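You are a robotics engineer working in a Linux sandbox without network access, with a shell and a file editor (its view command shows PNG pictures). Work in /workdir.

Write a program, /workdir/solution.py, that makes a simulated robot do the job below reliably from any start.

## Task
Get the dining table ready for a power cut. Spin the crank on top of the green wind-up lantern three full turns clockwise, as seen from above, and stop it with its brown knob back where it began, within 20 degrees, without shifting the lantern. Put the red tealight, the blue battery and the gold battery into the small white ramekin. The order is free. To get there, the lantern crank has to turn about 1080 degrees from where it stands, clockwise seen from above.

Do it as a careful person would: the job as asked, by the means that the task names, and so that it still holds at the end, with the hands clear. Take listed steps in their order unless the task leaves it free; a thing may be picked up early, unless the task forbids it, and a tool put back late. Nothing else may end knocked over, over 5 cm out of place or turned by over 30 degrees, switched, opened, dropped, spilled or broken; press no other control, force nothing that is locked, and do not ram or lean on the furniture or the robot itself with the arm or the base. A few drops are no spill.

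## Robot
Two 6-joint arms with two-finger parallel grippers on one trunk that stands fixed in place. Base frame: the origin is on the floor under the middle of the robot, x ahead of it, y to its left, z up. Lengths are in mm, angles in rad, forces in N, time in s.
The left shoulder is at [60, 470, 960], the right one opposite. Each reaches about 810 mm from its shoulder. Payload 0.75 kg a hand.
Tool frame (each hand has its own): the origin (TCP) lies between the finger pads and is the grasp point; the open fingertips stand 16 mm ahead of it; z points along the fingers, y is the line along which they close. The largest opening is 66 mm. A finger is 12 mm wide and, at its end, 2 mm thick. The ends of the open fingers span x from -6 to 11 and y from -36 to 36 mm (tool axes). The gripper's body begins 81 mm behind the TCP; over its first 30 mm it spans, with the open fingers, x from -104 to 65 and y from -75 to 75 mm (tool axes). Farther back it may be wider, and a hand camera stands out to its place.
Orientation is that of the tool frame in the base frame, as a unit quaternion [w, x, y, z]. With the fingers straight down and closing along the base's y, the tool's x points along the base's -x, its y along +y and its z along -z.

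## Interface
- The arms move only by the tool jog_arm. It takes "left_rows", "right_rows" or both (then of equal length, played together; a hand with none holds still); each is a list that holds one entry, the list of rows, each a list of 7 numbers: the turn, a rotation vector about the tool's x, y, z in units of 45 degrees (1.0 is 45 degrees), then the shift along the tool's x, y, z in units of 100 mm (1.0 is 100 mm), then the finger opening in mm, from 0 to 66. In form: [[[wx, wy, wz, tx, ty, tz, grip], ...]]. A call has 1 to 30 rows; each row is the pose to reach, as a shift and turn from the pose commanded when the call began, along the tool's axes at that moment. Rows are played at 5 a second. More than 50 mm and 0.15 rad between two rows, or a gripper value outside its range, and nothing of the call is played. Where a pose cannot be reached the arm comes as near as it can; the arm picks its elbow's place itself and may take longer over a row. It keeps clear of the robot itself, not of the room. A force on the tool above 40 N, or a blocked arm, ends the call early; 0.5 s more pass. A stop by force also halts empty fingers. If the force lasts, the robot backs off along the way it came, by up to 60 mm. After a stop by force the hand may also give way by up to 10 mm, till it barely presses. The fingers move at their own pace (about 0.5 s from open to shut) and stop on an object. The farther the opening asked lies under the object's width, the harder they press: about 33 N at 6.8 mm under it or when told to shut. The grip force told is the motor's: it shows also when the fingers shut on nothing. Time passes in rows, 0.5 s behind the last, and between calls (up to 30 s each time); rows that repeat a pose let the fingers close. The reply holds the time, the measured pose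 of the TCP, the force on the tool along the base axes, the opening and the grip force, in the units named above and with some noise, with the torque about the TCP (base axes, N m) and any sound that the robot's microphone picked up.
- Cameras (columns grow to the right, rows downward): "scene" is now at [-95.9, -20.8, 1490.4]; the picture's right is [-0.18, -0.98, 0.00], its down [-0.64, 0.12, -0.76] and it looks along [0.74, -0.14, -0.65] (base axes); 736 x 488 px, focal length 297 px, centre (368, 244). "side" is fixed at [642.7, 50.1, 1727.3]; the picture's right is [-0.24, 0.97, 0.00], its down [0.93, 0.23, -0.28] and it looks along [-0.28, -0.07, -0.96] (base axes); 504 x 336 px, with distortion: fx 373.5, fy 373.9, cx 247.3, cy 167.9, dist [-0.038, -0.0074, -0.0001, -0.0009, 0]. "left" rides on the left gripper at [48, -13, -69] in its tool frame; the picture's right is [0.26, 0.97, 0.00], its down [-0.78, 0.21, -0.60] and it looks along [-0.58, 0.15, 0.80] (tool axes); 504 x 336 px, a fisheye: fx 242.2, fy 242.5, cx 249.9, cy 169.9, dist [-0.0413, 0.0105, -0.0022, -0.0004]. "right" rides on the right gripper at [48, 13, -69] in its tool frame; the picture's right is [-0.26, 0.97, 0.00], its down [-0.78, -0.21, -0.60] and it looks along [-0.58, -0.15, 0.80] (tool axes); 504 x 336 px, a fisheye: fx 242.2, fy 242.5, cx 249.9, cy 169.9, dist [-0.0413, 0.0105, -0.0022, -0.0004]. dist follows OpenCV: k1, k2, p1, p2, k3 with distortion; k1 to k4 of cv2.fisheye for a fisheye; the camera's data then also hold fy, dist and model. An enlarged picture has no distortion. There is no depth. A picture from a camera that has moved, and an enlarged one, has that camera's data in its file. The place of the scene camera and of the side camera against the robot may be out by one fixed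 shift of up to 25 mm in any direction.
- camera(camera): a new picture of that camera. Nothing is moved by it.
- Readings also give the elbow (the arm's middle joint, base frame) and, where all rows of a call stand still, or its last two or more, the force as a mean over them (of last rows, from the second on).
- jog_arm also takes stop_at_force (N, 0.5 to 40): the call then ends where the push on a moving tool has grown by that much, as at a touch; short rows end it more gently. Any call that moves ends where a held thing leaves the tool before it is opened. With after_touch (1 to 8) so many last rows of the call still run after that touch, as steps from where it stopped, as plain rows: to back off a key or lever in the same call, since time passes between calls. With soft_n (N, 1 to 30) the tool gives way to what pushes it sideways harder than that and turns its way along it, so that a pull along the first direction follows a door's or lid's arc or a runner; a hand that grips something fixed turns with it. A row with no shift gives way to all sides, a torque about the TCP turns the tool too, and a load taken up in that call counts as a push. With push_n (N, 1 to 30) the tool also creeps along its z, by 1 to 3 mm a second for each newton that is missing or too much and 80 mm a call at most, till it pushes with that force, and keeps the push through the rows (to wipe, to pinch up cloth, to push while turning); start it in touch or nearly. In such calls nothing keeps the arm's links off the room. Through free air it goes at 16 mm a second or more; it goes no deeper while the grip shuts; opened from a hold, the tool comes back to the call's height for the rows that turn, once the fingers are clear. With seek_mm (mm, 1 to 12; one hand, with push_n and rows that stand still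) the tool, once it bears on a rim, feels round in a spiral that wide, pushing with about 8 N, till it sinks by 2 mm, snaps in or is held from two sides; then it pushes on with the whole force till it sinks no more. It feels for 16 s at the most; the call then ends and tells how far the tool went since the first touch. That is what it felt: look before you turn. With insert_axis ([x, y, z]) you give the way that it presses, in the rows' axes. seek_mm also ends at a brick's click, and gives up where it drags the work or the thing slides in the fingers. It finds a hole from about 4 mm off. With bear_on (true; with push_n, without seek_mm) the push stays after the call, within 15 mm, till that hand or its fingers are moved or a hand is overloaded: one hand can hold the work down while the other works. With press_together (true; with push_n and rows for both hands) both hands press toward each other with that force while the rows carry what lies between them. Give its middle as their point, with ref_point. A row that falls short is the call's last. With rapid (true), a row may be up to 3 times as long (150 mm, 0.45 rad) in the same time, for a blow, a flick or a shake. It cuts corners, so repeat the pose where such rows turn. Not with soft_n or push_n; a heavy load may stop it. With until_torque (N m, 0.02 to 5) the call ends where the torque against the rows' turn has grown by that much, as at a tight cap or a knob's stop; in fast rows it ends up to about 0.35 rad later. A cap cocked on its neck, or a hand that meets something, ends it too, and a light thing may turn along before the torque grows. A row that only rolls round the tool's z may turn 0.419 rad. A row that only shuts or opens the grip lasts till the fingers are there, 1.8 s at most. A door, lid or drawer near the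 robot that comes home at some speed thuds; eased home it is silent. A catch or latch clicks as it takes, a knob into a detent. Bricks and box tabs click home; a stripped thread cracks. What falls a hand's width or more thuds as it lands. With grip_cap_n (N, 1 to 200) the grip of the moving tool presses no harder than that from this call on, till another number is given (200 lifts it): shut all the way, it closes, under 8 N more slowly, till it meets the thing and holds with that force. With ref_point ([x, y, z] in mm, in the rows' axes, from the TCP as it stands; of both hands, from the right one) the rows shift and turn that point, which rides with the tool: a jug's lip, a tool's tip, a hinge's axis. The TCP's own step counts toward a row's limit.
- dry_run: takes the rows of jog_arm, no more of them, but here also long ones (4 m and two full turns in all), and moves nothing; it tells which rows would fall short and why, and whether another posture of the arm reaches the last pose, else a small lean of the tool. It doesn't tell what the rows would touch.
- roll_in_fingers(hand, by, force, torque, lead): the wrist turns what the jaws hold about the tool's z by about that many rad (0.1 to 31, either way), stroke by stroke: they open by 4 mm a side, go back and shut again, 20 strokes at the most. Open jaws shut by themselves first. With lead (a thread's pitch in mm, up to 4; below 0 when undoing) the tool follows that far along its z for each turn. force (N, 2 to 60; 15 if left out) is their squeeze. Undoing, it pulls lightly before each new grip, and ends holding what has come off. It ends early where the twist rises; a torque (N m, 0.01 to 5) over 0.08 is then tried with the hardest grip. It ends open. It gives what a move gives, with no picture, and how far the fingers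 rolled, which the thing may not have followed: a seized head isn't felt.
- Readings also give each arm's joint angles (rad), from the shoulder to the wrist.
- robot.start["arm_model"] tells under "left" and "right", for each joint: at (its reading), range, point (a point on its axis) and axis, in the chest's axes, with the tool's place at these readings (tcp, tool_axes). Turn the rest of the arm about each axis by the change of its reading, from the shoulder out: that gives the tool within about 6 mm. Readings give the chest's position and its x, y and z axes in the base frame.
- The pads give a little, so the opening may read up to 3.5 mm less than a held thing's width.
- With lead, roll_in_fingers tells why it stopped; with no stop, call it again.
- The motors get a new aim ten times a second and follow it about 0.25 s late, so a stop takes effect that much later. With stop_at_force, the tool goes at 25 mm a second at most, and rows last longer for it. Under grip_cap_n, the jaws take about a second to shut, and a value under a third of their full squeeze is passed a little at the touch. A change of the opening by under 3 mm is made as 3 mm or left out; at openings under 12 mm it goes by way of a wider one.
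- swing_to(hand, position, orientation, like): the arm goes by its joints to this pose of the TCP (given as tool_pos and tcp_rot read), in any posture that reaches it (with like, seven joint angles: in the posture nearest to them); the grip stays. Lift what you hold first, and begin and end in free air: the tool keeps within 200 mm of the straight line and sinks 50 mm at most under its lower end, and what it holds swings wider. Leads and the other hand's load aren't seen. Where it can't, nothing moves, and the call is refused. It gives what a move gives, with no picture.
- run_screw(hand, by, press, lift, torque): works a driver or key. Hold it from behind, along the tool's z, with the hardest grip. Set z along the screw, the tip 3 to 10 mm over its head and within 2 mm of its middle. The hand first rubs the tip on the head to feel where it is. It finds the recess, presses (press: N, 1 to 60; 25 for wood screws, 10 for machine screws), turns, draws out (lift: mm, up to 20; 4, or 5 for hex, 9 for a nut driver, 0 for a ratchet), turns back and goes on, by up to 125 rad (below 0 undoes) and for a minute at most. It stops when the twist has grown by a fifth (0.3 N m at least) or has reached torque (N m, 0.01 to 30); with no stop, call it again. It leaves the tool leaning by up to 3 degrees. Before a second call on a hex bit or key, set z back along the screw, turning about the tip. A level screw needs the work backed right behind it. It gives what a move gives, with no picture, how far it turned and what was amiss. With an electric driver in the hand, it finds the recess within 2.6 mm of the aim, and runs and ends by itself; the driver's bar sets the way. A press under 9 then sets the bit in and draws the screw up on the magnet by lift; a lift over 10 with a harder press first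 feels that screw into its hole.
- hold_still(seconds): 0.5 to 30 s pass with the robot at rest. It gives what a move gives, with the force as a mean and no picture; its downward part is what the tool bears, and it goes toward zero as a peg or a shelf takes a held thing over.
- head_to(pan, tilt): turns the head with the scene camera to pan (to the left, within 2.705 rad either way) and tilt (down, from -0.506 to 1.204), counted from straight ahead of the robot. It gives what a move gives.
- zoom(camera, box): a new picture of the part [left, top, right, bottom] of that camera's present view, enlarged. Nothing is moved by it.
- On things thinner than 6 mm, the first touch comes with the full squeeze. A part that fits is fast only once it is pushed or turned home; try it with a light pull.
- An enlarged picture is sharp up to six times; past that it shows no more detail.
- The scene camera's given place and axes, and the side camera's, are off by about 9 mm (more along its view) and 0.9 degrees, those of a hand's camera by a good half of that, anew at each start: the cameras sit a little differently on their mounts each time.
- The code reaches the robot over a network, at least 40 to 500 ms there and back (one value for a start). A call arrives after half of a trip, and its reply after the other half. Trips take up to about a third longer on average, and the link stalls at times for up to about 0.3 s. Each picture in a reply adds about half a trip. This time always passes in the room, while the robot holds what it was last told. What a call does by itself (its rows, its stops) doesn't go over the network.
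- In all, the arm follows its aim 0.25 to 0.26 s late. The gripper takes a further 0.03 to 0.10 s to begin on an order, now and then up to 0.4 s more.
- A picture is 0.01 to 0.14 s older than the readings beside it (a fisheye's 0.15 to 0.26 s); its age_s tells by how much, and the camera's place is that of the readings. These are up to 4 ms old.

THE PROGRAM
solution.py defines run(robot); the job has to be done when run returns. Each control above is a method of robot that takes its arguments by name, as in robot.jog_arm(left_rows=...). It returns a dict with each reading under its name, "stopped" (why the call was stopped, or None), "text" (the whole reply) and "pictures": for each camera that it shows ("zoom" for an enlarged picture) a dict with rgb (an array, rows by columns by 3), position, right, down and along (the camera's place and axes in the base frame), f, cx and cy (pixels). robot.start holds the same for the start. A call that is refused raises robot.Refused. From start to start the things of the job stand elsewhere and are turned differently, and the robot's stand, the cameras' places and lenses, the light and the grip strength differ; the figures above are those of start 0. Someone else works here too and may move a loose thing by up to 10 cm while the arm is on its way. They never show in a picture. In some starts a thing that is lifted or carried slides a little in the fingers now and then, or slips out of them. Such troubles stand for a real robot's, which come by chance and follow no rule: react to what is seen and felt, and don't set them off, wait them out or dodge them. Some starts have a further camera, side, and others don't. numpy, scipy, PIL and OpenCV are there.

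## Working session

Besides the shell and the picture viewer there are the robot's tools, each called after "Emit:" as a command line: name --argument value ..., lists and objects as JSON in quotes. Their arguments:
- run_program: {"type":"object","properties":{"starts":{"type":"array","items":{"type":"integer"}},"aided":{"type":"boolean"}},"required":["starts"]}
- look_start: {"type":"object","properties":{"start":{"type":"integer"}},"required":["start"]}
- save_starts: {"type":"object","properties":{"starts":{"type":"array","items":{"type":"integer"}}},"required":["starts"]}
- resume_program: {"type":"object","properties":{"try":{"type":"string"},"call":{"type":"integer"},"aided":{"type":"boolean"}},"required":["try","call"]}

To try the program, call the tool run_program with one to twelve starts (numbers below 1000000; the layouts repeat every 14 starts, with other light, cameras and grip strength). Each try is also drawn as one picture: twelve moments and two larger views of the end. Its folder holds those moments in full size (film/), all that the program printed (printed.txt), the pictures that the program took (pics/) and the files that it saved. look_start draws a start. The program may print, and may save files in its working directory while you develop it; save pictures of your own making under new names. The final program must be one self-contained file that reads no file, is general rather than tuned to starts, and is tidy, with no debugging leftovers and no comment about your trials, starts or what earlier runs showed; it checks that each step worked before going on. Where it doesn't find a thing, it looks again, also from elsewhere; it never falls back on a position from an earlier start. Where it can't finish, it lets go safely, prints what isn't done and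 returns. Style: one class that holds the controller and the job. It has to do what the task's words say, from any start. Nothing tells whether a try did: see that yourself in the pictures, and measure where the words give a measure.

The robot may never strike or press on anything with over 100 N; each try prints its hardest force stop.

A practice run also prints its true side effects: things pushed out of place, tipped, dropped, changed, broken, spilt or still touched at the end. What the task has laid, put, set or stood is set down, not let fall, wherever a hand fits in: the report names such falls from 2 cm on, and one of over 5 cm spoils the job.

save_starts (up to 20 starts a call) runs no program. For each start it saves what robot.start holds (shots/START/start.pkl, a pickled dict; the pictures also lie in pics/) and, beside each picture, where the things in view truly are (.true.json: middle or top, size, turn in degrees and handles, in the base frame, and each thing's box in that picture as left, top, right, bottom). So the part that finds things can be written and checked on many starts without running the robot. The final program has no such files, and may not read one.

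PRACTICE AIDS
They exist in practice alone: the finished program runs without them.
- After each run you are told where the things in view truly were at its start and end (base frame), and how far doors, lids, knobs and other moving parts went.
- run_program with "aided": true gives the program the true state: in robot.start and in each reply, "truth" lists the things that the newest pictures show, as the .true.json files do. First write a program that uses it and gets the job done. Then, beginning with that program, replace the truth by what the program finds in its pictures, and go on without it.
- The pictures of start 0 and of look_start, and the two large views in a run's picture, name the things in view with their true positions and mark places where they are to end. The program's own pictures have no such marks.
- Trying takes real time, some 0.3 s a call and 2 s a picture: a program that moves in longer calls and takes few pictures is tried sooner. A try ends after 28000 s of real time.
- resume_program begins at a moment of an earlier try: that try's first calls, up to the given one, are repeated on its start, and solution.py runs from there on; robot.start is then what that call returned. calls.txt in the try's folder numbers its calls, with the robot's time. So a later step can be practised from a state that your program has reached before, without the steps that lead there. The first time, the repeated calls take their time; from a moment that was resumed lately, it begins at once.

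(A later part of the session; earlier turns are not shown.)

View /workdir/tmp/scene0.png

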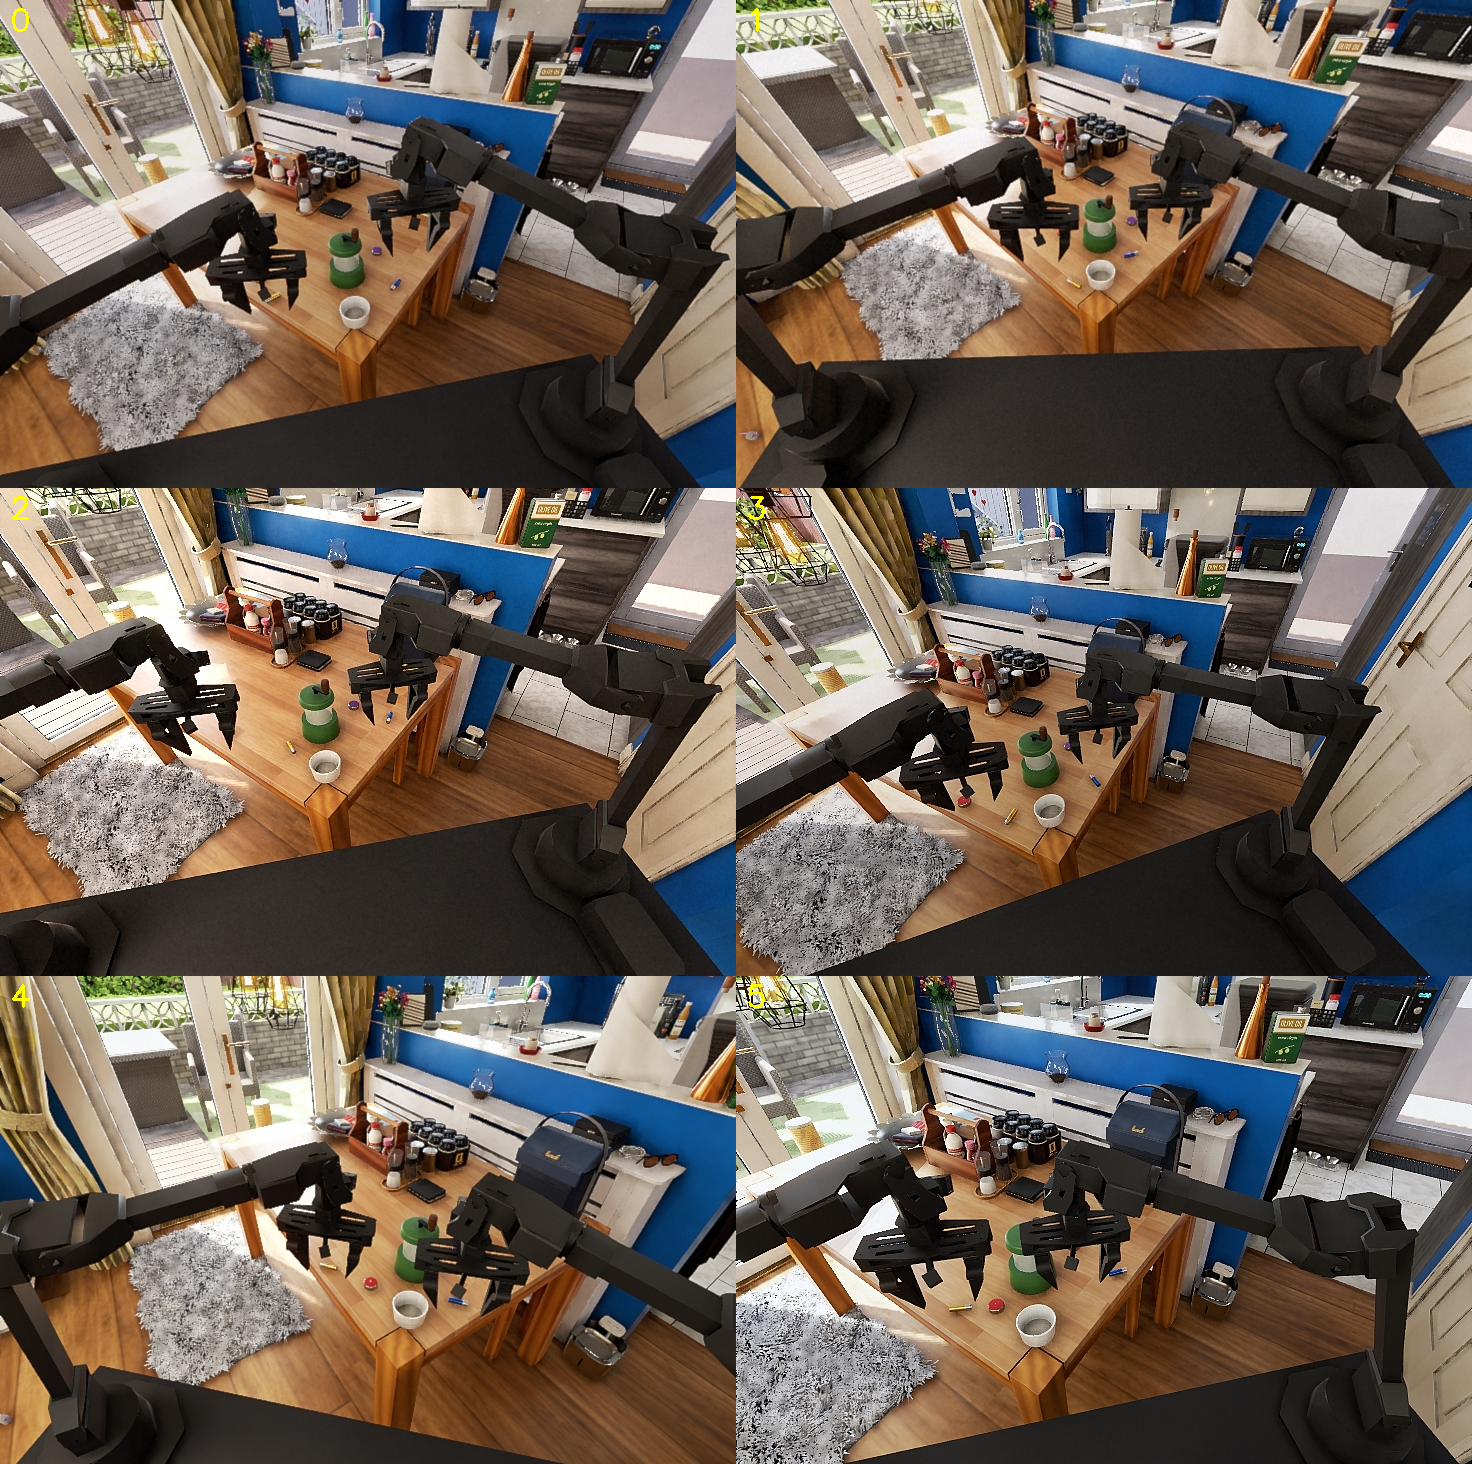

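View /workdir/tmp/scene1.png

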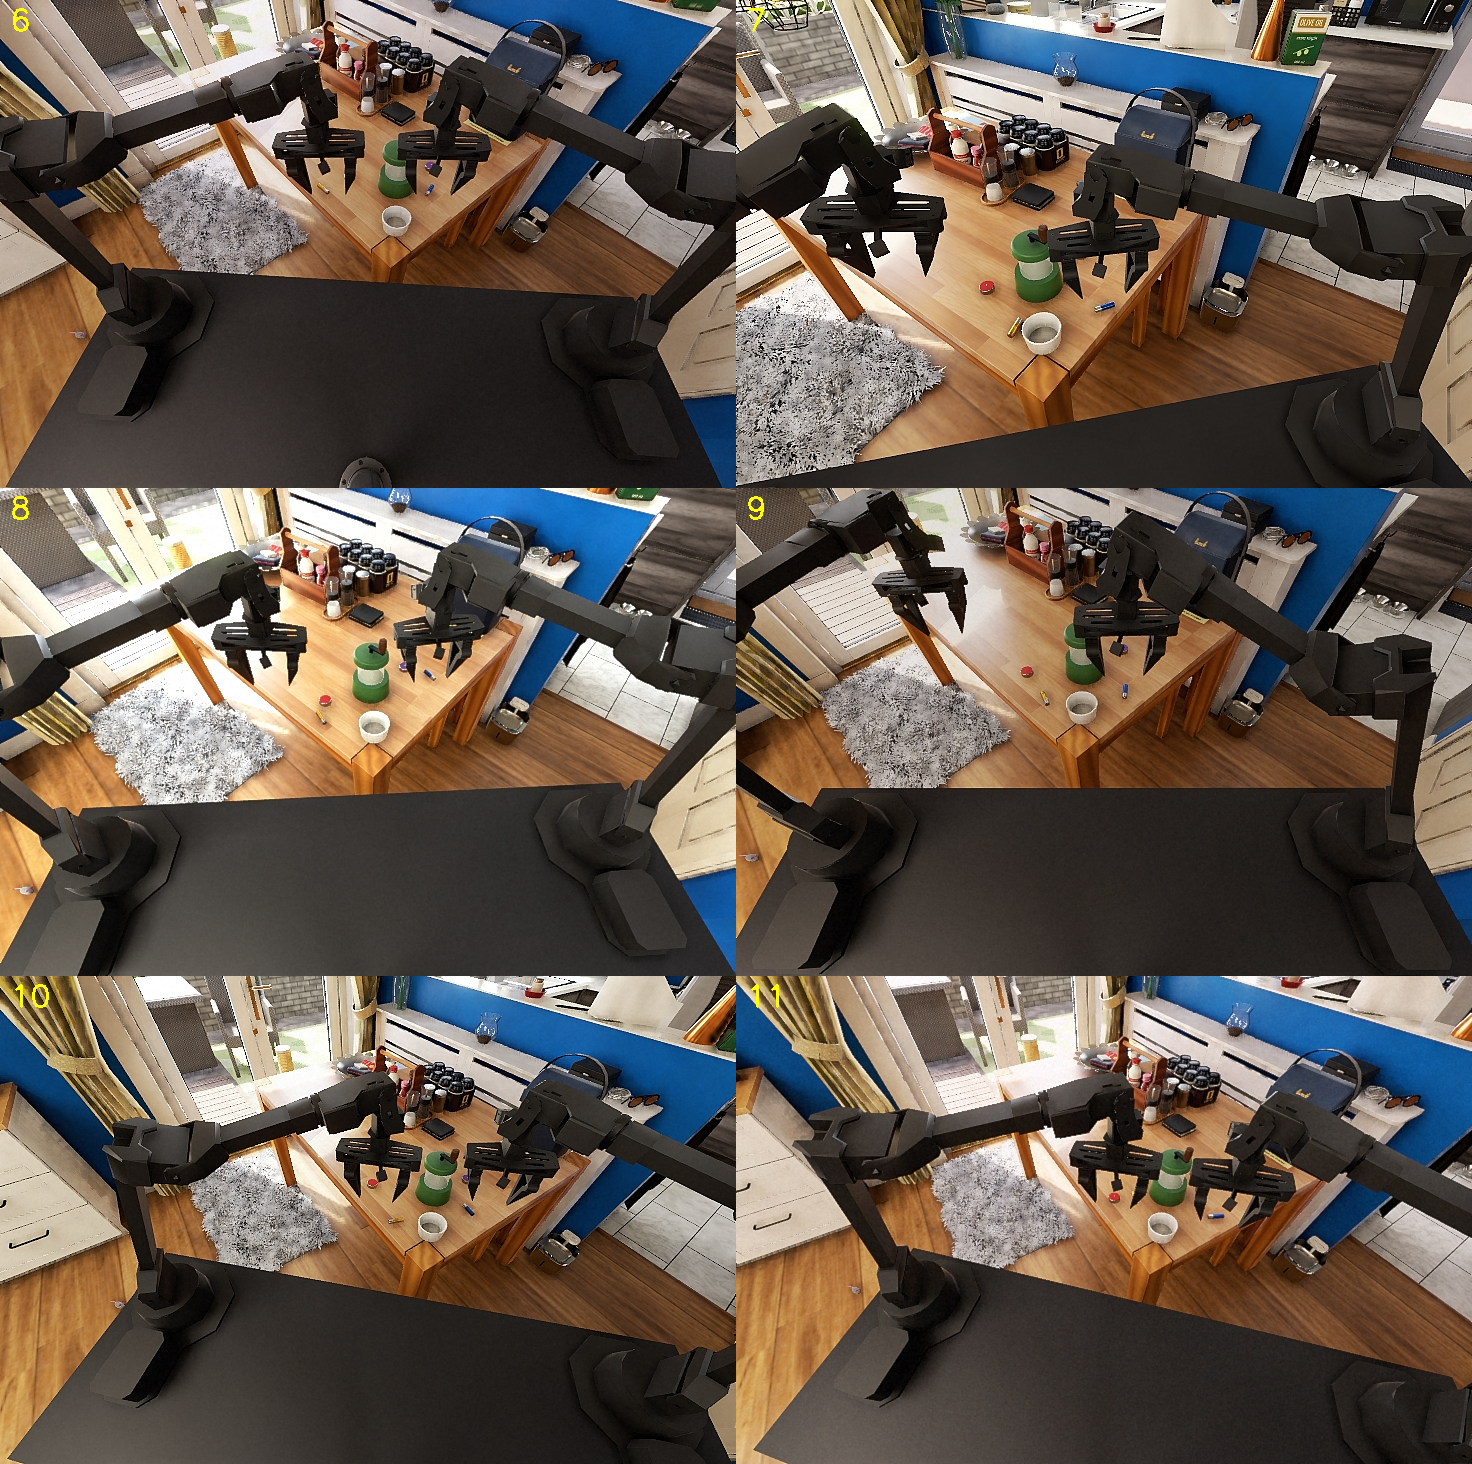

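```bash
cd /workdir; cat > base.py <<'E'
import numpy as np, cv2, pickle, time
from scipy.spatial.transform import Rotation as Rot

def quat_R(q): return Rot.from_quat([q[1],q[2],q[3],q[0]]).as_matrix()
def R_quat(R):
    x,y,z,w=Rot.from_matrix(R).as_quat(); return [float(w),float(x),float(y),float(z)]
def down(yaw):
    "tool pointing down; yaw=0: closing along base y, camera on robot's side"
    return Rot.from_euler('z',yaw).as_matrix()@np.diag([-1.,1,-1])
class Ctl:
    def __init__(s,robot):
        s.r=robot; s.last=robot.start
        s.cmd={h:s.pose(h) for h in('left','right')}
        s.grip={'left':66,'right':66}
    def pose(s,h): return np.array(s.last[h+'_tool_pos'],float),quat_R(s.last[h+'_tcp_rot'])
    def rows(s,h,poses,grip=None):
        p0,R0=s.cmd[h]; out=[]
        for p,R in poses:
            w=Rot.from_matrix(R0.T@R).as_rotvec()/(np.pi/4); t=R0.T@(np.array(p)-p0)/100
            out.append([float(v) for v in (*w,*t,s.grip[h] if grip is None else grip)])
        return out
    def play(s,h,poses,**kw):
        for i in range(0,len(poses),30):
            ch=poses[i:i+30]
            s.last=s.r.jog_arm(**{h+'_rows':[s.rows(h,ch)]},**kw)
            s.cmd[h]=(np.array(ch[-1][0],float),ch[-1][1])
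            if s.last['stopped']:
                print('STOPPED',s.last['stopped']); s.cmd[h]=s.pose(h); break
        return s.last
    def move(s,h,p,R=None,step=35,rstep=0.13,**kw):
        p0,R0=s.cmd[h]; p=np.array(p,float); R=R0 if R is None else R
        w=Rot.from_matrix(R0.T@R).as_rotvec()
        n=max(1,int(np.ceil(max(np.linalg.norm(p-p0)/step,np.linalg.norm(w)/rstep))))
        return s.play(h,[(p0+(p-p0)*k/n,R0@Rot.from_rotvec(w*k/n).as_matrix()) for k in range(1,n+1)],**kw)
    def setgrip(s,h,g,n=3,**kw):
        s.grip[h]=g; return s.play(h,[s.cmd[h]]*n,**kw)
    def thing(s,name,rep=None):
        return [t for t in (rep or s.last)['truth'] if t['name']==name and 'centre' in t]
def project(pic,P):
    P=np.atleast_2d(P)-pic['position']; x,y,z=P@pic['right'],P@pic['down'],P@pic['along']
    fy=pic.get('fy',pic['f'])
    if pic.get('model')=='fisheye':
        r=np.hypot(x,y); th=np.arctan2(r,z); k=pic['dist']
        d=th*(1+k[0]*th**2+k[1]*th**4+k[2]*th**6+k[3]*th**8); sc=d/np.maximum(r,1e-9)
        return np.c_[pic['cx']+pic['f']*x*sc,pic['cy']+fy*y*sc]
    x,y=x/z,y/z
    if pic.get('model')=='radial':
        k1,k2,p1,p2,k3=pic['dist']; r2=x*x+y*y; g=1+k1*r2+k2*r2**2+k3*r2**3
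        x,y=x*g+2*p1*x*y+p2*(r2+2*x*x),y*g+p1*(r2+2*y*y)+2*p2*x*y
    return np.c_[pic['cx']+pic['f']*x,pic['cy']+fy*y]
E
cat > exp1.py <<'E'
def run(robot):
    c=Ctl(robot)
    print(robot.start['truth'])
    t=time.time()
    r=c.move('left',[300,350,1080],down(0)); print(r['text']); print(list(r), list(r['pictures']), time.time()-t)
    r=c.move('right',[300,-350,1080],down(0)); print(r['text'])
    r=robot.camera(camera='scene'); print(r['text']); pic=r['pictures']['scene']
    for P,hw in (([608,-85,860],45),([438,-85,780],30),([540,-50,800],110)):
        u,v=project(pic,np.array(P,float))[0]
        r=robot.zoom(camera='scene',box=[int(u-hw*1.5),int(v-hw),int(u+hw*1.5),int(v+hw)]); print(r['text'], {k:(v if k!='rgb' else v.shape) for k,v in r['pictures']['zoom'].items()})
    r=c.move('right',[560,-113,1060],down(0)); print(r['text'])
    r=robot.camera(camera='right')
    r=robot.zoom(camera='right',box=[150,50,400,250]);print(r['text'], {k:(v if k!='rgb' else v.shape) for k,v in r['pictures']['zoom'].items()})
    r=robot.camera(camera='scene')
    r=c.move('right',[438,-85,1060],down(0))
    r=c.move('right',[438,-85,880],down(0)); print(r['text'])
    r=robot.camera(camera='right')
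    c.setgrip('right',20)
    r=robot.camera(camera='right')
    c.setgrip('right',0)
    r=robot.camera(camera='right')
    r=robot.camera(camera='scene'); pic=r['pictures']['scene']
    u,v=project(pic,np.array([438,-85,900.]))[0]; hw=60
    r=robot.zoom(camera='scene',box=[int(u-hw*1.5),int(v-hw),int(u+hw*1.5),int(v+hw)])
    print(r['truth'])
    r=c.move('right',[438,-85,1060],down(0))
E
cat base.py exp1.py > solution.py
```

```text
(no output)
```

Emit:
run_program --starts '[0]' --aided true

```text
start 0: the program ran to its end; ended at 17 s after 20 calls; force stops 0; side effects: none; picture: runs/002_start0/film.png
truly, at the start (base frame, mm): lantern crank middle [586.0, -107.0, 944.0], turned to 0.0 degrees (shut 0.0, open 360.0); tealight middle [647.0, 199.0, 767.0], turned 102.0 degrees; ramekin top [438.0, -85.0, 764.0], turned -135.0 degrees; rechargeable battery middle [531.0, -230.0, 767.0], turned 134.0 degrees; rechargeable battery middle [555.0, 153.0, 767.0], turned 115.0 degrees; ramekin middle [438.0, -85.0, 783.0], turned -135.0 degrees; wind-up lantern middle [608.0, -85.0, 835.0], turned -135.0 degrees
truly, at the end (base frame, mm): lantern crank middle [586.0, -107.0, 944.0], turned to 0.0 degrees (shut 0.0, open 360.0); tealight middle [647.0, 199.0, 767.0], turned 102.0 degrees; ramekin top [438.0, -85.0, 764.0], turned -135.0 degrees; rechargeable battery middle [531.0, -230.0, 767.0], turned 134.0 degrees; rechargeable battery middle [555.0, 153.0, 767.0], turned 115.0 degrees; ramekin middle [438.0, -85.0, 783.0], turned -135.0 degrees; wind-up lantern middle [608.0, -85.0, 835.0], turned -135.0 degrees; tealight middle [700.0, -205.0, 767.0], turned -135.0 degrees
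truly, parts that move: lantern crank turns from 0 (shut) to 360 (open) degrees: 0 at the start, 0 to 0 on the way, 0 at the end
ort by 28.0 mm and 0.0 rad)
right joints allow a turn about the tool's z of: [2.443, -3.665]
chest position: [0.1, 0.2, 959.9]
chest axes: [[1.0, 0.0, 0.0], [0.0, 1.0, 0.0], [0.0, 0.0, 1.0]]
head pan, tilt: [-0.185, 0.712]
1.58 times; it has an f, cx and cy of its own {'position': array([ 444.1, -162.3, 1136.3]), 'right': array([0.2578, 0.9662, 0.0023]), 'down': array([ 0.7755, -0.2083,  0.596 ]), 'along': array([ 0.5764, -0.1518, -0.803 ]), 'f': 383.1, 'cx': 188.1, 'cy': 299.4, 'age_s': 0.234, 'rgb': (504, 504, 3)}
time_s: 11.1
left_tool_pos: [301.8, 349.7, 1079.6]
left_tcp_rot: [-0.004, -0.002, 1.0, -0.003]
left_contact_force: [8.0, -5.0, 2.1]
left_wrist_torque: [-0.02, -0.26, 0.03]
left_width: 66.1
left_gripper_force: 0.0
left_joint angles: [0.456, -0.29, 0.0, 1.813, 0.007, 1.623, 0.457]
left_elbow: [34.1, 483.1, 1263.9]
right_tool_pos: [372.3, -146.4, 894.9]
right_tcp_rot: [0.004, 0.0, 1.0, 0.005]
right_contact_force: [2.6, 3.3, 6.8]
right_wrist_torque: [-0.23, 0.27, 0.01]
right_width: 66.1
right_gripper_force: 0.1
right_joint angles: [0.803, 0.398, 0.0, 1.58, 0.002, 1.15, 0.803]
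right_elbow: [179.1, -347.1, 1213.1]
right joints allow a turn about the tool's z of: [2.269, -3.84]
chest position: [0.1, 0.2, 959.9]
chest axes: [[1.0, 0.0, 0.0], [0.0, 1.0, 0.0], [0.0, 0.0, 1.0]]
head pan, tilt: [-0.185, 0.712]
[{'name': 'lantern crank', 'centre': [586.0, -107.0, 944.0], 'handles': [[580.0, -113.0, 955.0]], 'moves': 'turns', 'axis': [0.0, 0.0, -1.0], 'pivot': [608.0, -85.0, 910.0], 'now': 0.0, 'shut_open': [0.0, 360.0]}, {'name': 'tealight', 'centre': [647.0, 199.0, 767.0], 'size': [38.0, 38.0, 15.0], 'yaw': 102.0, 'tilt': 0, 'foot_top_z': [760.0, 775.0]}, {'name': 'ramekin', 'top': [438.0, -85.0, 764.0], 'size': [52.0, 52.0], 'yaw': -135.0}, {'name': 'rechargeable battery', 'centre': [531.0, -230.0, 767.0], 'size': [50.0, 15.0, 15.0], 'yaw': 134.0, 'tilt': 0, 'foot_top_z': [760.0, 775.0]}, {'name': 'rechargeable battery', 'centre': [555.0, 153.0, 767.0], 'size': [50.0, 15.0, 15.0], 'yaw': 115.0, 'tilt': 0, 'foot_top_z': [760.0, 775.0]}, {'name': 'ramekin', 'centre': [438.0, -85.0, 783.0], 'size': [86.0, 84.0, 45.0], 'yaw': -135.0, 'tilt': 0, 'foot_top_z': [760.0, 805.0]}, {'name': 'wind-up lantern', 'centre': [608.0, -85.0, 835.0], 'size': [123.0, 123.0, 150.0], 'yaw': -135.0, 'tilt': 0, 'foot_top_z': [760.0, 910.0]}, {'name': 'tealight', 'centre': [700.0, -205.0, 767.0], 'size': [38.0, 38.0, 15.0], 'yaw': -135.0, 'tilt': 0, 'foot_top_z': [760.0, 775.0]}]
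```

```bash
cd /workdir/runs/002_start0; ls . pics film; cat calls.txt; cut -c1-400 printed.txt | grep -v -E "^(chest|head pan)" | sed -n 1,140p
```

```text
.:
calls.txt
film
film.png
pics
printed.txt
solution.py

film:
00_0s.png
01_0s.png
02_4s.png
03_4s.png
04_8s.png
05_8s.png
06_13s.png
07_13s.png
08_14s.png
09_14s.png
10_17s.png
11_17s.png

pics:
000_left.json
000_left.png
000_right.json
000_right.png
000_scene.json
000_scene.png
000_side.json
000_side.png
003_scene.json
003_scene.png
004_zoom.json
004_zoom.png
005_zoom.json
005_zoom.png
006_zoom.json
006_zoom.png
008_right.json
008_right.png
009_zoom.json
009_zoom.png
010_scene.json
010_scene.png
013_right.json
013_right.png
016_right.json
016_right.png
018_right.json
018_right.png
019_scene.json
019_scene.png
020_zoom.json
020_zoom.png
1 2.2 s jog_arm
2 4.0 s jog_arm
3 4.1 s camera
4 4.3 s zoom
5 4.4 s zoom
6 4.6 s zoom
7 7.2 s jog_arm
8 7.3 s camera
9 7.4 s zoom
10 7.6 s camera
11 9.3 s jog_arm
12 11.1 s jog_arm
13 11.2 s camera
14 12.7 s jog_arm
15 12.8 s camera
16 14.2 s jog_arm
17 14.3 s camera
18 14.4 s camera
19 14.6 s zoom
20 16.5 s jog_arm
[{'name': 'lantern crank', 'centre': [586.0, -107.0, 944.0], 'handles': [[580.0, -113.0, 955.0]], 'moves': 'turns', 'axis': [0.0, 0.0, -1.0], 'pivot': [608.0, -85.0, 910.0], 'now': 0.0, 'shut_open': [0.0, 360.0]}, {'name': 'tealight', 'centre': [647.0, 199.0, 767.0], 'size': [38.0, 38.0, 15.0], 'yaw': 102.0, 'tilt': 0, 'foot_top_z': [760.0, 775.0]}, {'name': 'ramekin', 'top': [438.0, -85.0, 764.0]
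time_s: 2.2
left_tool_pos: [303.2, 347.9, 1079.9]
left_tcp_rot: [-0.001, 0.0, 1.0, -0.003]
left_contact_force: [12.0, -6.3, 4.9]
left_wrist_torque: [-0.08, -0.43, 0.05]
left_width: 66.1
left_gripper_force: 0.1
left_joint angles: [0.461, -0.286, 0.0, 1.806, 0.005, 1.621, 0.461]
left_elbow: [35.0, 481.9, 1264.9]
right_tool_pos: [309.2, -173.2, 1126.7]
right_tcp_rot: [-0.003, 0.0, 1.0, -0.004]
right_contact_force: [-0.3, 0.2, -0.3]
right_wrist_torque: [-0.07, -0.02, 0.0]
right_width: 66.1
right_gripper_force: 0.1
right_joint angles: [0.873, 0.136, 0.0, 1.175, 0.0, 1.841, 0.873]
right_elbow: [124.0, -394.0, 1249.1]
left joints allow a turn about the tool's z of: [3.491, -2.618]
['stopped', 'text', 'time_s', 'left_tool_pos', 'left_tcp_rot', 'left_contact_force', 'left_wrist_torque', 'left_width', 'left_gripper_force', 'left_joint angles', 'left_elbow', 'right_tool_pos', 'right_tcp_rot', 'right_contact_force', 'right_wrist_torque', 'right_width', 'right_gripper_force', 'right_joint angles', 'right_elbow', "left joints allow a turn about the tool's z of", 'chest position', 
time_s: 4.0
left_tool_pos: [302.7, 349.2, 1079.4]
left_tcp_rot: [-0.002, -0.001, 1.0, -0.003]
left_contact_force: [11.9, -5.9, 3.6]
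left_wrist_torque: [-0.08, -0.39, 0.07]
left_width: 66.1
left_gripper_force: 0.0
left_joint angles: [0.457, -0.288, 0.0, 1.81, 0.007, 1.621, 0.459]
left_elbow: [35.0, 481.9, 1264.9]
right_tool_pos: [300.8, -346.3, 1076.1]
right_tcp_rot: [-0.005, 0.001, 1.0, -0.001]
right_contact_force: [13.0, 7.2, 7.9]
right_wrist_torque: [-0.23, 0.37, -0.04]
right_width: 66.1
right_gripper_force: 0.1
right_joint angles: [0.473, -0.283, 0.0, 1.817, 0.003, 1.62, 0.473]
right_elbow: [35.9, -482.1, 1265.1]
right joints allow a turn about the tool's z of: [2.443, -3.491]
taken
5.42 times; it has an f, cx and cy of its own {'position': array([ -95.9,  -20.9, 1490.4]), 'right': array([-0.1842, -0.9829,  0.    ]), 'down': array([-0.642 ,  0.1203, -0.7572]), 'along': array([ 0.7443, -0.1395, -0.6531]), 'f': 1611.1, 'cx': 484.6, 'cy': 216.9, 'age_s': 0.082, 'rgb': (488, 736, 3)}
8.13 times; it has an f, cx and cy of its own {'position': array([ -95.9,  -20.9, 1490.4]), 'right': array([-0.1842, -0.9829,  0.    ]), 'down': array([-0.642 ,  0.1203, -0.7572]), 'along': array([ 0.7443, -0.1395, -0.6531]), 'f': 2416.6, 'cx': 473.7, 'cy': -268.4, 'age_s': 0.076, 'rgb': (488, 736, 3)}
2.22 times; it has an f, cx and cy of its own {'position': array([ -95.9,  -20.9, 1490.4]), 'right': array([-0.1842, -0.9829,  0.    ]), 'down': array([-0.642 ,  0.1203, -0.7572]), 'along': array([ 0.7443, -0.1395, -0.6531]), 'f': 659.1, 'cx': 432.3, 'cy': 166.4, 'age_s': 0.07, 'rgb': (488, 736, 3)}
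time_s: 7.2
left_tool_pos: [302.2, 349.6, 1079.2]
left_tcp_rot: [-0.003, -0.002, 1.0, -0.002]
left_contact_force: [9.8, -5.0, 3.2]
left_wrist_torque: [-0.08, -0.32, 0.06]
left_width: 66.1
left_gripper_force: 0.1
left_joint angles: [0.456, -0.29, 0.0, 1.812, 0.007, 1.623, 0.457]
left_elbow: [34.0, 483.1, 1264.8]
right_tool_pos: [491.5, -176.6, 1064.6]
right_tcp_rot: [-0.003, 0.002, 1.0, -0.002]
right_contact_force: [-8.1, -6.7, -1.7]
right_wrist_torque: [0.1, -0.31, 0.01]
right_width: 66.1
right_gripper_force: 0.0
right_joint angles: [0.597, 0.82, 0.0, 0.251, 0.002, 2.079, 0.599]
right_elbow: [275.1, -323.8, 1120.9]
right hand out of reach, approached as far as the arm can: row 9 (row 9: the arm is stretched; short by 28.0 mm and 0.0 rad)
right joints allow a turn about the tool's z of: [2.443, -3.665]
1.58 times; it has an f, cx and cy of its own {'position': array([ 444.1, -162.3, 1136.3]), 'right': array([0.2578, 0.9662, 0.0023]), 'down': array([ 0.7755, -0.2083,  0.596 ]), 'along': array([ 0.5764, -0.1518, -0.803 ]), 'f': 383.1, 'cx': 188.1, 'cy': 299.4, 'age_s': 0.234, 'rgb': (504, 504, 3)}
time_s: 11.1
left_tool_pos: [301.8, 349.7, 1079.6]
left_tcp_rot: [-0.004, -0.002, 1.0, -0.003]
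left_contact_force: [8.0, -5.0, 2.1]
left_wrist_torque: [-0.02, -0.26, 0.03]
left_width: 66.1
left_gripper_force: 0.0
left_joint angles: [0.456, -0.29, 0.0, 1.813, 0.007, 1.623, 0.457]
left_elbow: [34.1, 483.1, 1263.9]
right_tool_pos: [372.3, -146.4, 894.9]
right_tcp_rot: [0.004, 0.0, 1.0, 0.005]
right_contact_force: [2.6, 3.3, 6.8]
right_wrist_torque: [-0.23, 0.27, 0.01]
right_width: 66.1
right_gripper_force: 0.1
right_joint angles: [0.803, 0.398, 0.0, 1.58, 0.002, 1.15, 0.803]
right_elbow: [179.1, -347.1, 1213.1]
right joints allow a turn about the tool's z of: [2.269, -3.84]
[{'name': 'lantern crank', 'centre': [586.0, -107.0, 944.0], 'handles': [[580.0, -113.0, 955.0]], 'moves': 'turns', 'axis': [0.0, 0.0, -1.0], 'pivot': [608.0, -85.0, 910.0], 'now': 0.0, 'shut_open': [0.0, 360.0]}, {'name': 'tealight', 'centre': [647.0, 199.0, 767.0], 'size': [38.0, 38.0, 15.0], 'yaw': 102.0, 'tilt': 0, 'foot_top_z': [760.0, 775.0]}, {'name': 'ramekin', 'top': [438.0, -85.0, 764.0]
```

View /workdir/runs/002_start0/film.png

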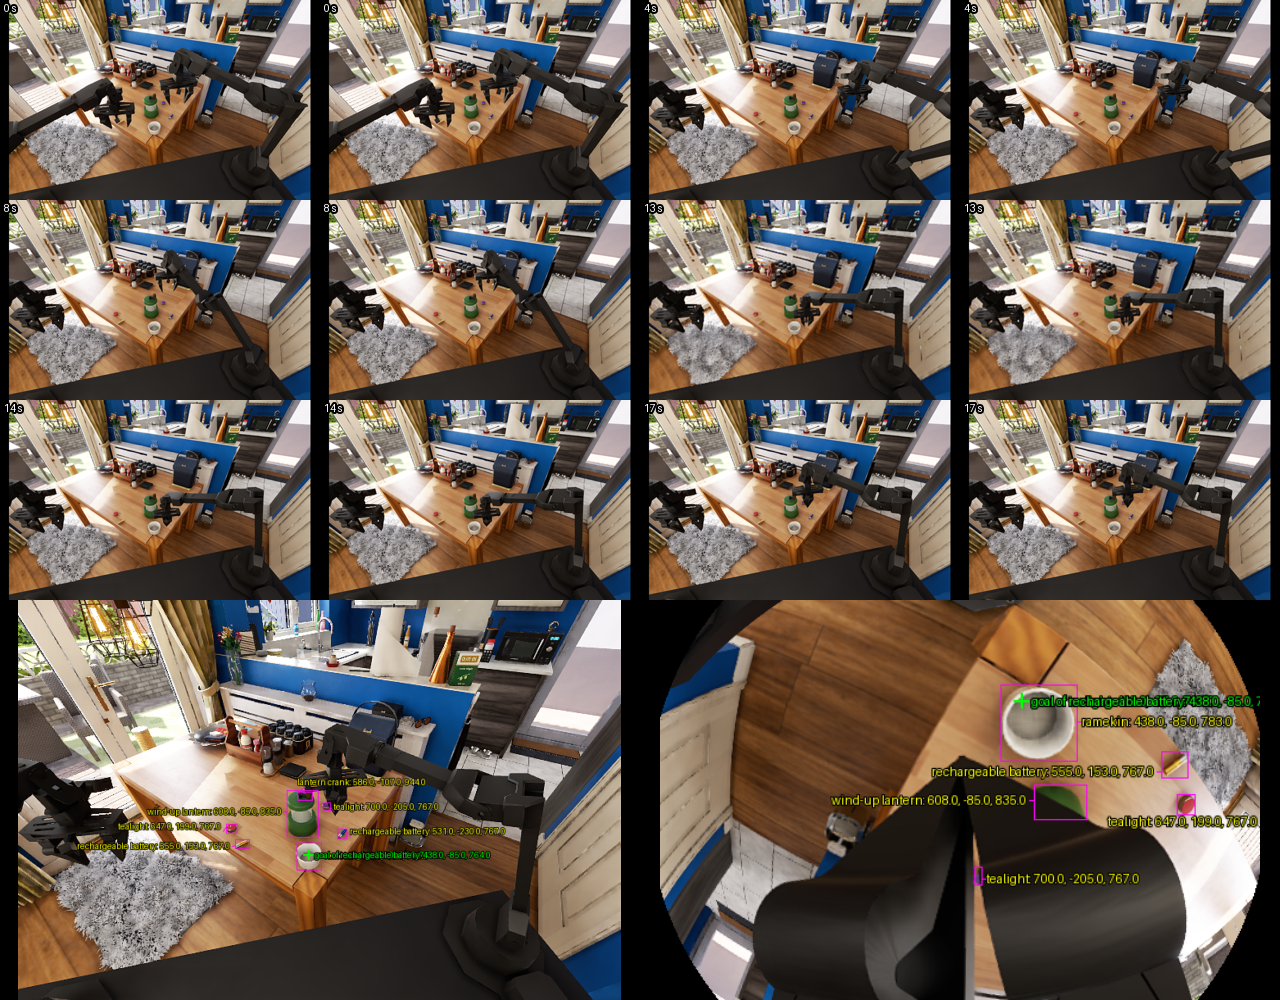

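```bash
cd /workdir/runs/002_start0/pics; python3 -c "
import cv2,numpy as np
a=[cv2.imread(f) for f in ['004_zoom.png','005_zoom.png','006_zoom.png','020_zoom.png']]
cv2.imwrite('/workdir/tmp/a.png',np.vstack([np.hstack(a[:2]),np.hstack(a[2:])]))
a=[cv2.imread(f) for f in ['008_right.png','013_right.png','016_right.png','018_right.png']]
m=np.vstack([np.hstack(a[:2]),np.hstack(a[2:])]); z=cv2.imread('009_zoom.png'); z=cv2.resize(z,(672,672))
cv2.imwrite('/workdir/tmp/b.png',np.hstack([m,z]))
"
```

```text
(no output)
```

View /workdir/tmp/a.png

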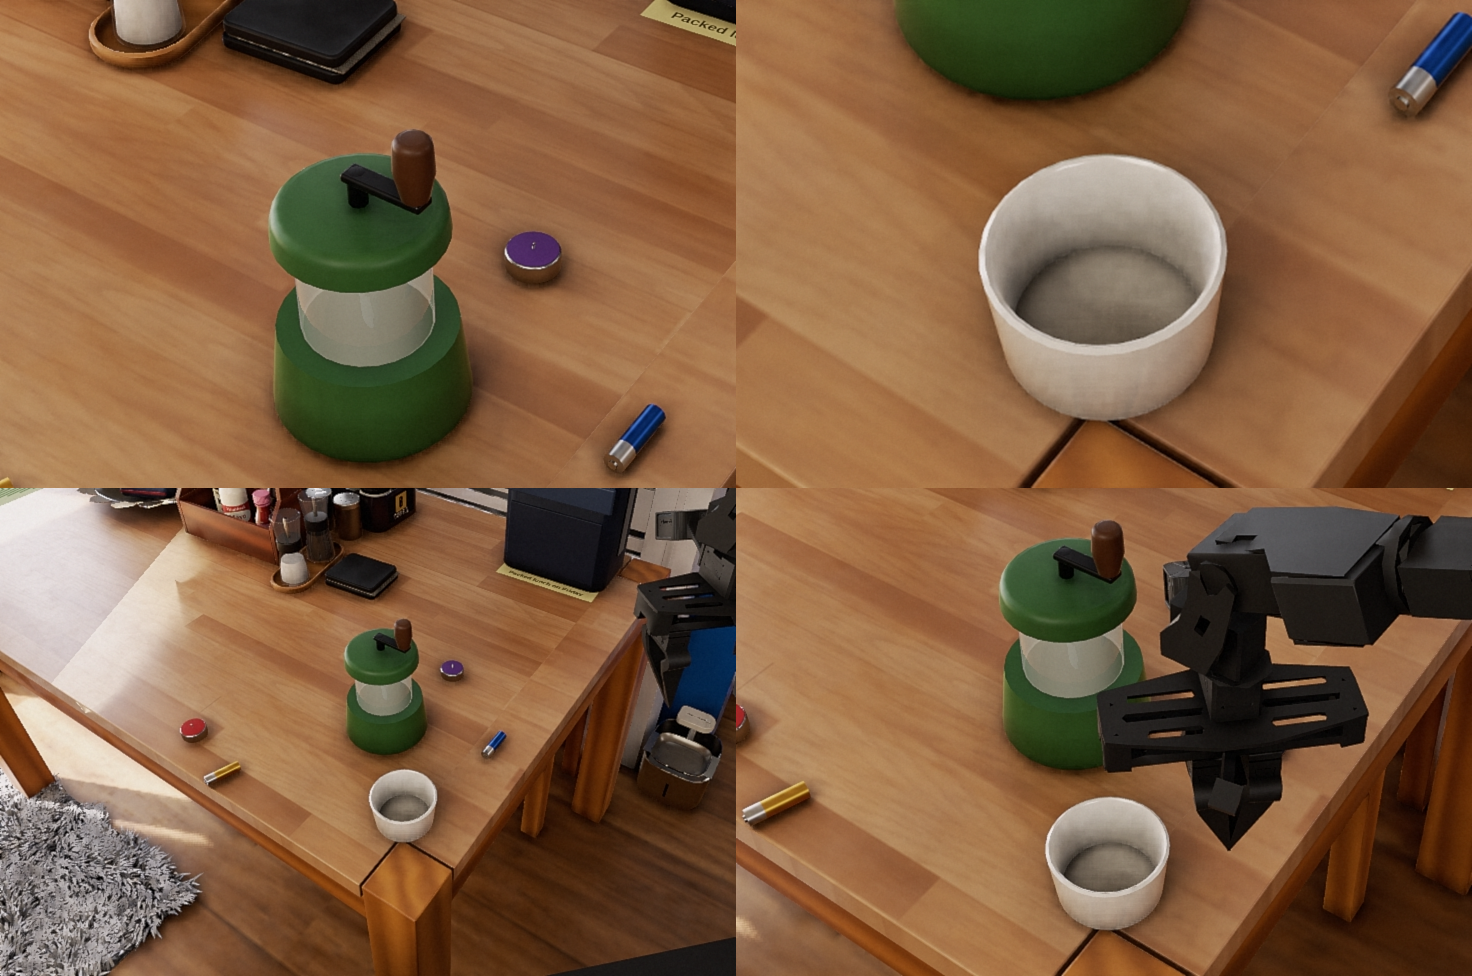

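View /workdir/tmp/b.png

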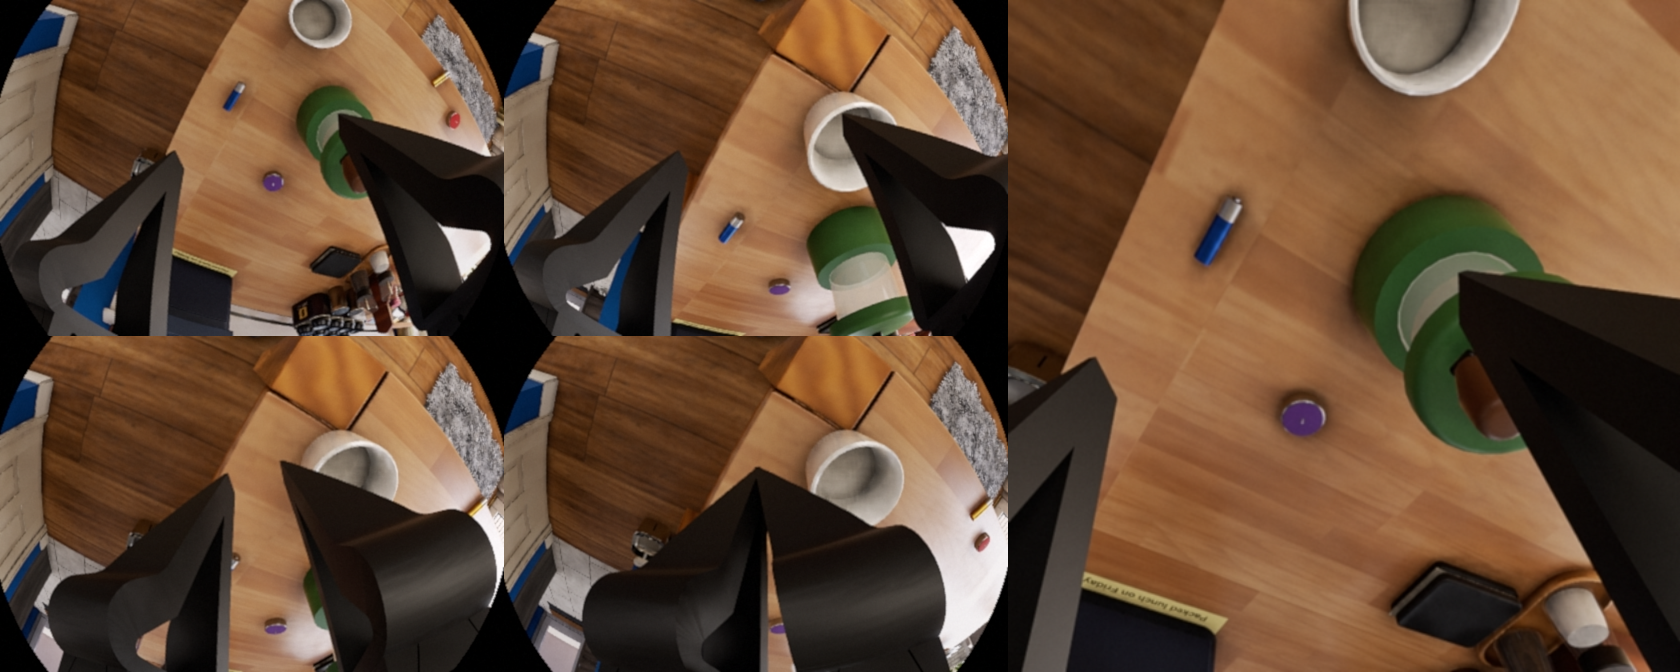

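```bash
cd /workdir; cat >> base.py <<'E'
class Kin:
    def __init__(s,m,chest):
        s.q0=np.array(m['at']); s.pt=np.array(m['point'])+chest; s.ax=np.array(m['axis']); s.rng=np.array(m['range'])
        s.tcp=np.array(m['tcp'])+chest; s.R0=Rot.from_matrix(np.array(m['tool_axes']).T).as_matrix()
        s.idx=[0,1,3,4,5,6]
    def fk(s,q):
        R=np.eye(3); t=np.zeros(3); P=[];A=[]
        for i in s.idx:
            a=s.ax[i]/np.linalg.norm(s.ax[i])
            P.append(R@s.pt[i]+t); A.append(R@a)
            Ri=Rot.from_rotvec(a*(q[i]-s.q0[i])).as_matrix()
            t=t+R@(s.pt[i]-Ri@s.pt[i]); R=R@Ri
        p=R@s.tcp+t
        J=np.array([np.r_[np.cross(a,p-o),a] for a,o in zip(A,P)]).T
        return p,R@s.R0,J
    def ik(s,p,R,q):
        q=np.array(q,float)
        for _ in range(60):
            p1,R1,J=s.fk(q); e=np.r_[p-p1,200*Rot.from_matrix(R@R1.T).as_rotvec()]; J[3:]*=200
            if np.linalg.norm(e)<1e-3: break
            d=np.linalg.solve(J.T@J+4*np.eye(6),J.T@e); d*=min(1,0.3/np.abs(d).max())
            q[s.idx]+=d; q=np.clip(q,s.rng[:,0],s.rng[:,1])
        return q,np.linalg.norm(e)
SH={'left':np.array([60,470,960.]),'right':np.array([60,-470,960.])}
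def lean(h,p,tilt,spin=0.):
    "tool tilted away from shoulder by tilt (rad from vertical), spun about own z"
    d=np.array(p)-SH[h]; az=np.arctan2(d[1],d[0])
    return Rot.from_euler('z',az).as_matrix()@Rot.from_euler('y',-tilt).as_matrix()@np.diag([-1.,1,-1])@Rot.from_euler('z',spin).as_matrix()
E
cat > tmp/k.py <<'E'
exec(open('base.py').read())
np.set_printoptions(precision=3,suppress=True,linewidth=150)
d=pickle.load(open('shots/0/start.pkl','rb'))
for h in('left','right'):
    k=Kin(d['arm_model'][h],np.array(d['chest position']))
    print(np.linalg.norm(np.diff(np.vstack([k.pt[[1,3,5]],k.tcp]),axis=0),axis=1))
    for s in range(1,20,3):
        e=pickle.load(open(f'shots/{s}/start.pkl','rb'))
        p,R,J=k.fk(e[h+'_joint angles']); print(p-e[h+'_tool_pos'],Rot.from_matrix(R.T@quat_R(e[h+'_tcp_rot'])).as_rotvec())
k=Kin(d['arm_model']['right'],np.array(d['chest position']))
print(k.fk([0.597, 0.82, 0.0, 0.251, 0.002, 2.079, 0.599])[0])
for dist in (620,660,700,740,780):
  for tilt in (45,55,65,75):
    p=SH['right']+np.array([dist*.8,dist*.6,-5]); R=lean('right',p,np.radians(tilt))
    q,e=k.ik(p,R,k.q0); print(dist,tilt,q,round(e,1),np.linalg.norm(p-200*R[:,2]-SH['right']).round())
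E
python3 tmp/k.py
cat > exp2.py <<'E'
def run(robot):
    c=Ctl(robot)
    c.move('left',[300,350,1080],down(0))
    robot.head_to(pan=-0.3,tilt=0.8)
    P=np.array([330,-150,1080.])
    def snap(hw=45):
        r=robot.camera(camera='scene'); pic=r['pictures']['scene']; p,R=c.pose('right')
        u,v=project(pic,p-R[:,2]*45)[0]
        r=robot.zoom(camera='scene',box=[int(u-hw*1.5),int(v-hw),int(u+hw*1.5),int(v+hw)])
        print(c.last['right_tool_pos'],c.last['right_tcp_rot'],c.last['right_width'])
    cam=np.array(robot.start['pictures']['scene']['position'])
    v=P-cam; v/=np.linalg.norm(v)
    z=np.cross([0,0,1.],v); z/=np.linalg.norm(z)
    x=np.cross(z,v)*-1; x*=-np.sign(x[2]); y=np.cross(z,x)
    R=np.c_[x,y,z]
    c.move('right',P,R); c.setgrip('right',66); snap(60)
    c.setgrip('right',0); snap(60)
    R2=R@Rot.from_euler('z',np.pi/2).as_matrix()
    c.move('right',P,R2); c.setgrip('right',0); snap(60)
    c.setgrip('right',66); snap(60)
    c.move('right',[480,-200,900],down(0))
    for g in (66,30,0):
        c.setgrip('right',g,n=4); print(c.last['right_width'])
        robot.camera(camera='right'); robot.zoom(camera='right',box=[140,70,380,230])
E
cat base.py exp2.py > solution.py
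```

```text
[305.878 300.001 199.813]
[-0.158 -0.208 -0.276] [-0.    -0.001  0.001]
[ 0.163  0.039 -0.076] [-0.     0.    -0.001]
[ 0.152  0.663 -0.457] [ 0.003 -0.001 -0.001]
[0.307 0.521 0.283] [-0.     0.001  0.001]
[ 0.118  0.383 -0.075] [ 0.001 -0.001  0.001]
[ 0.027  0.046 -0.128] [ 0.    -0.    -0.001]
[-0.025  0.251  0.139] [0.001 0.001 0.001]
[305.867 300.007 199.709]
[-0.01   0.235  0.074] [-0.    -0.002  0.   ]
[0.054 0.388 0.405] [ 0.001  0.001 -0.001]
[0.057 0.098 0.112] [-0.001  0.001  0.001]
[-0.36   0.368  0.117] [ 0.001 -0.    -0.001]
[ 0.237 -0.062 -0.467] [-0.001 -0.    -0.001]
[ 0.359  0.245 -0.328] [-0.002  0.001 -0.001]
[0.009 0.274 0.136] [-0.001  0.001 -0.001]
[ 491.323 -176.289 1065.143]
620 45 [ 0.643  0.497  0.     1.41   0.     0.45  -0.001] 0.0 498.0
620 55 [ 0.643  0.462  0.     1.566  0.001  0.155 -0.002] 0.0 469.0
620 65 [ 0.643  0.461  0.     1.683 -0.001 -0.136  0.001] 0.0 446.0
620 75 [ 0.643  0.492  0.     1.762 -3.054  0.418  3.054] 10.1 429.0
660 45 [ 0.643  0.639  0.     1.164  0.     0.554 -0.001] 0.0 536.0
660 55 [ 0.643  0.588  0.     1.347  0.001  0.247 -0.002] 0.0 508.0
660 65 [ 0.643  0.576  0.     1.479 -0.004 -0.047  0.003] 0.0 485.0
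660 75 [ 0.643  0.598  0.     1.565 -3.054  0.328  3.054] 8.0 469.0
700 45 [ 0.643  0.818  0.     0.836  0.     0.702 -0.001] 0.0 575.0
700 55 [ 0.643  0.735  0.     1.082  0.     0.366 -0.001] 0.0 547.0
700 65 [ 0.643  0.705  0.     1.242  0.003  0.061 -0.004] 0.0 525.0
700 75 [ 0.643  0.716  0.     1.342 -3.054  0.223  3.054] 5.4 509.0
740 45 [ 0.643  1.222  0.     0.035  0.     1.091 -0.001] 9.3 614.0
740 55 [ 0.643  0.937  0.     0.701  0.     0.545 -0.001] 0.0 587.0
740 65 [ 0.643  0.865  0.     0.939  0.001  0.203 -0.002] 0.0 564.0
740 75 [ 0.643  0.857  0.     1.07  -0.002 -0.093  0.001] 0.0 549.0
780 45 [ 0.643  1.077  0.     0.335  0.     0.922 -0.001] 48.1 653.0
780 55 [ 0.643  1.222  0.     0.083  0.     0.843 -0.001] 27.1 626.0
780 65 [ 0.643  1.167  0.     0.348  0.     0.492 -0.001] 0.0 604.0
780 75 [ 0.643  1.06   0.     0.672  0.002  0.102 -0.002] 0.0 589.0
```

Emit:
run_program --starts '[2]' --aided true

```text
start 2: the program ran to its end; ended at 32 s after 26 calls; force stops 0; side effects: none; picture: runs/003_start2/film.png
truly, at the start (base frame, mm): lantern crank middle [586.0, -36.0, 944.0], turned to 0.0 degrees (shut 0.0, open 360.0); tealight middle [650.0, 275.0, 767.0], turned 149.0 degrees; ramekin top [438.0, -14.0, 764.0], turned -135.0 degrees; rechargeable battery middle [617.0, -240.0, 767.0], turned 154.0 degrees; rechargeable battery middle [545.0, 81.0, 767.0], turned -158.0 degrees; ramekin middle [438.0, -14.0, 783.0], turned -135.0 degrees; wind-up lantern middle [608.0, -14.0, 835.0], turned -135.0 degrees
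truly, at the end (base frame, mm): lantern crank middle [586.0, -36.0, 944.0], turned to 0.0 degrees (shut 0.0, open 360.0); tealight middle [650.0, 275.0, 767.0], turned 149.0 degrees; ramekin top [438.0, -14.0, 764.0], turned -135.0 degrees; rechargeable battery middle [617.0, -240.0, 767.0], turned 154.0 degrees; rechargeable battery middle [545.0, 81.0, 767.0], turned -158.0 degrees; ramekin middle [438.0, -14.0, 783.0], turned -135.0 degrees; wind-up lantern middle [608.0, -14.0, 835.0], turned -135.0 degrees; tealight middle [700.0, -134.0, 767.0], turned -135.0 degrees
truly, parts that move: lantern crank turns from 0 (shut) to 360 (open) degrees: 0 at the start, 0 to 0 on the way, 0 at the end
[328.4, -149.5, 1087.6] [0.385, -0.198, 0.675, 0.598] 66.0
[328.6, -149.6, 1085.8] [0.384, -0.197, 0.676, 0.598] 0.0
[328.6, -149.9, 1085.1] [-0.15, 0.337, 0.618, 0.694] 0.0
[328.7, -149.9, 1085.0] [-0.15, 0.338, 0.617, 0.694] 66.0
66.0
30.0
0.0
```

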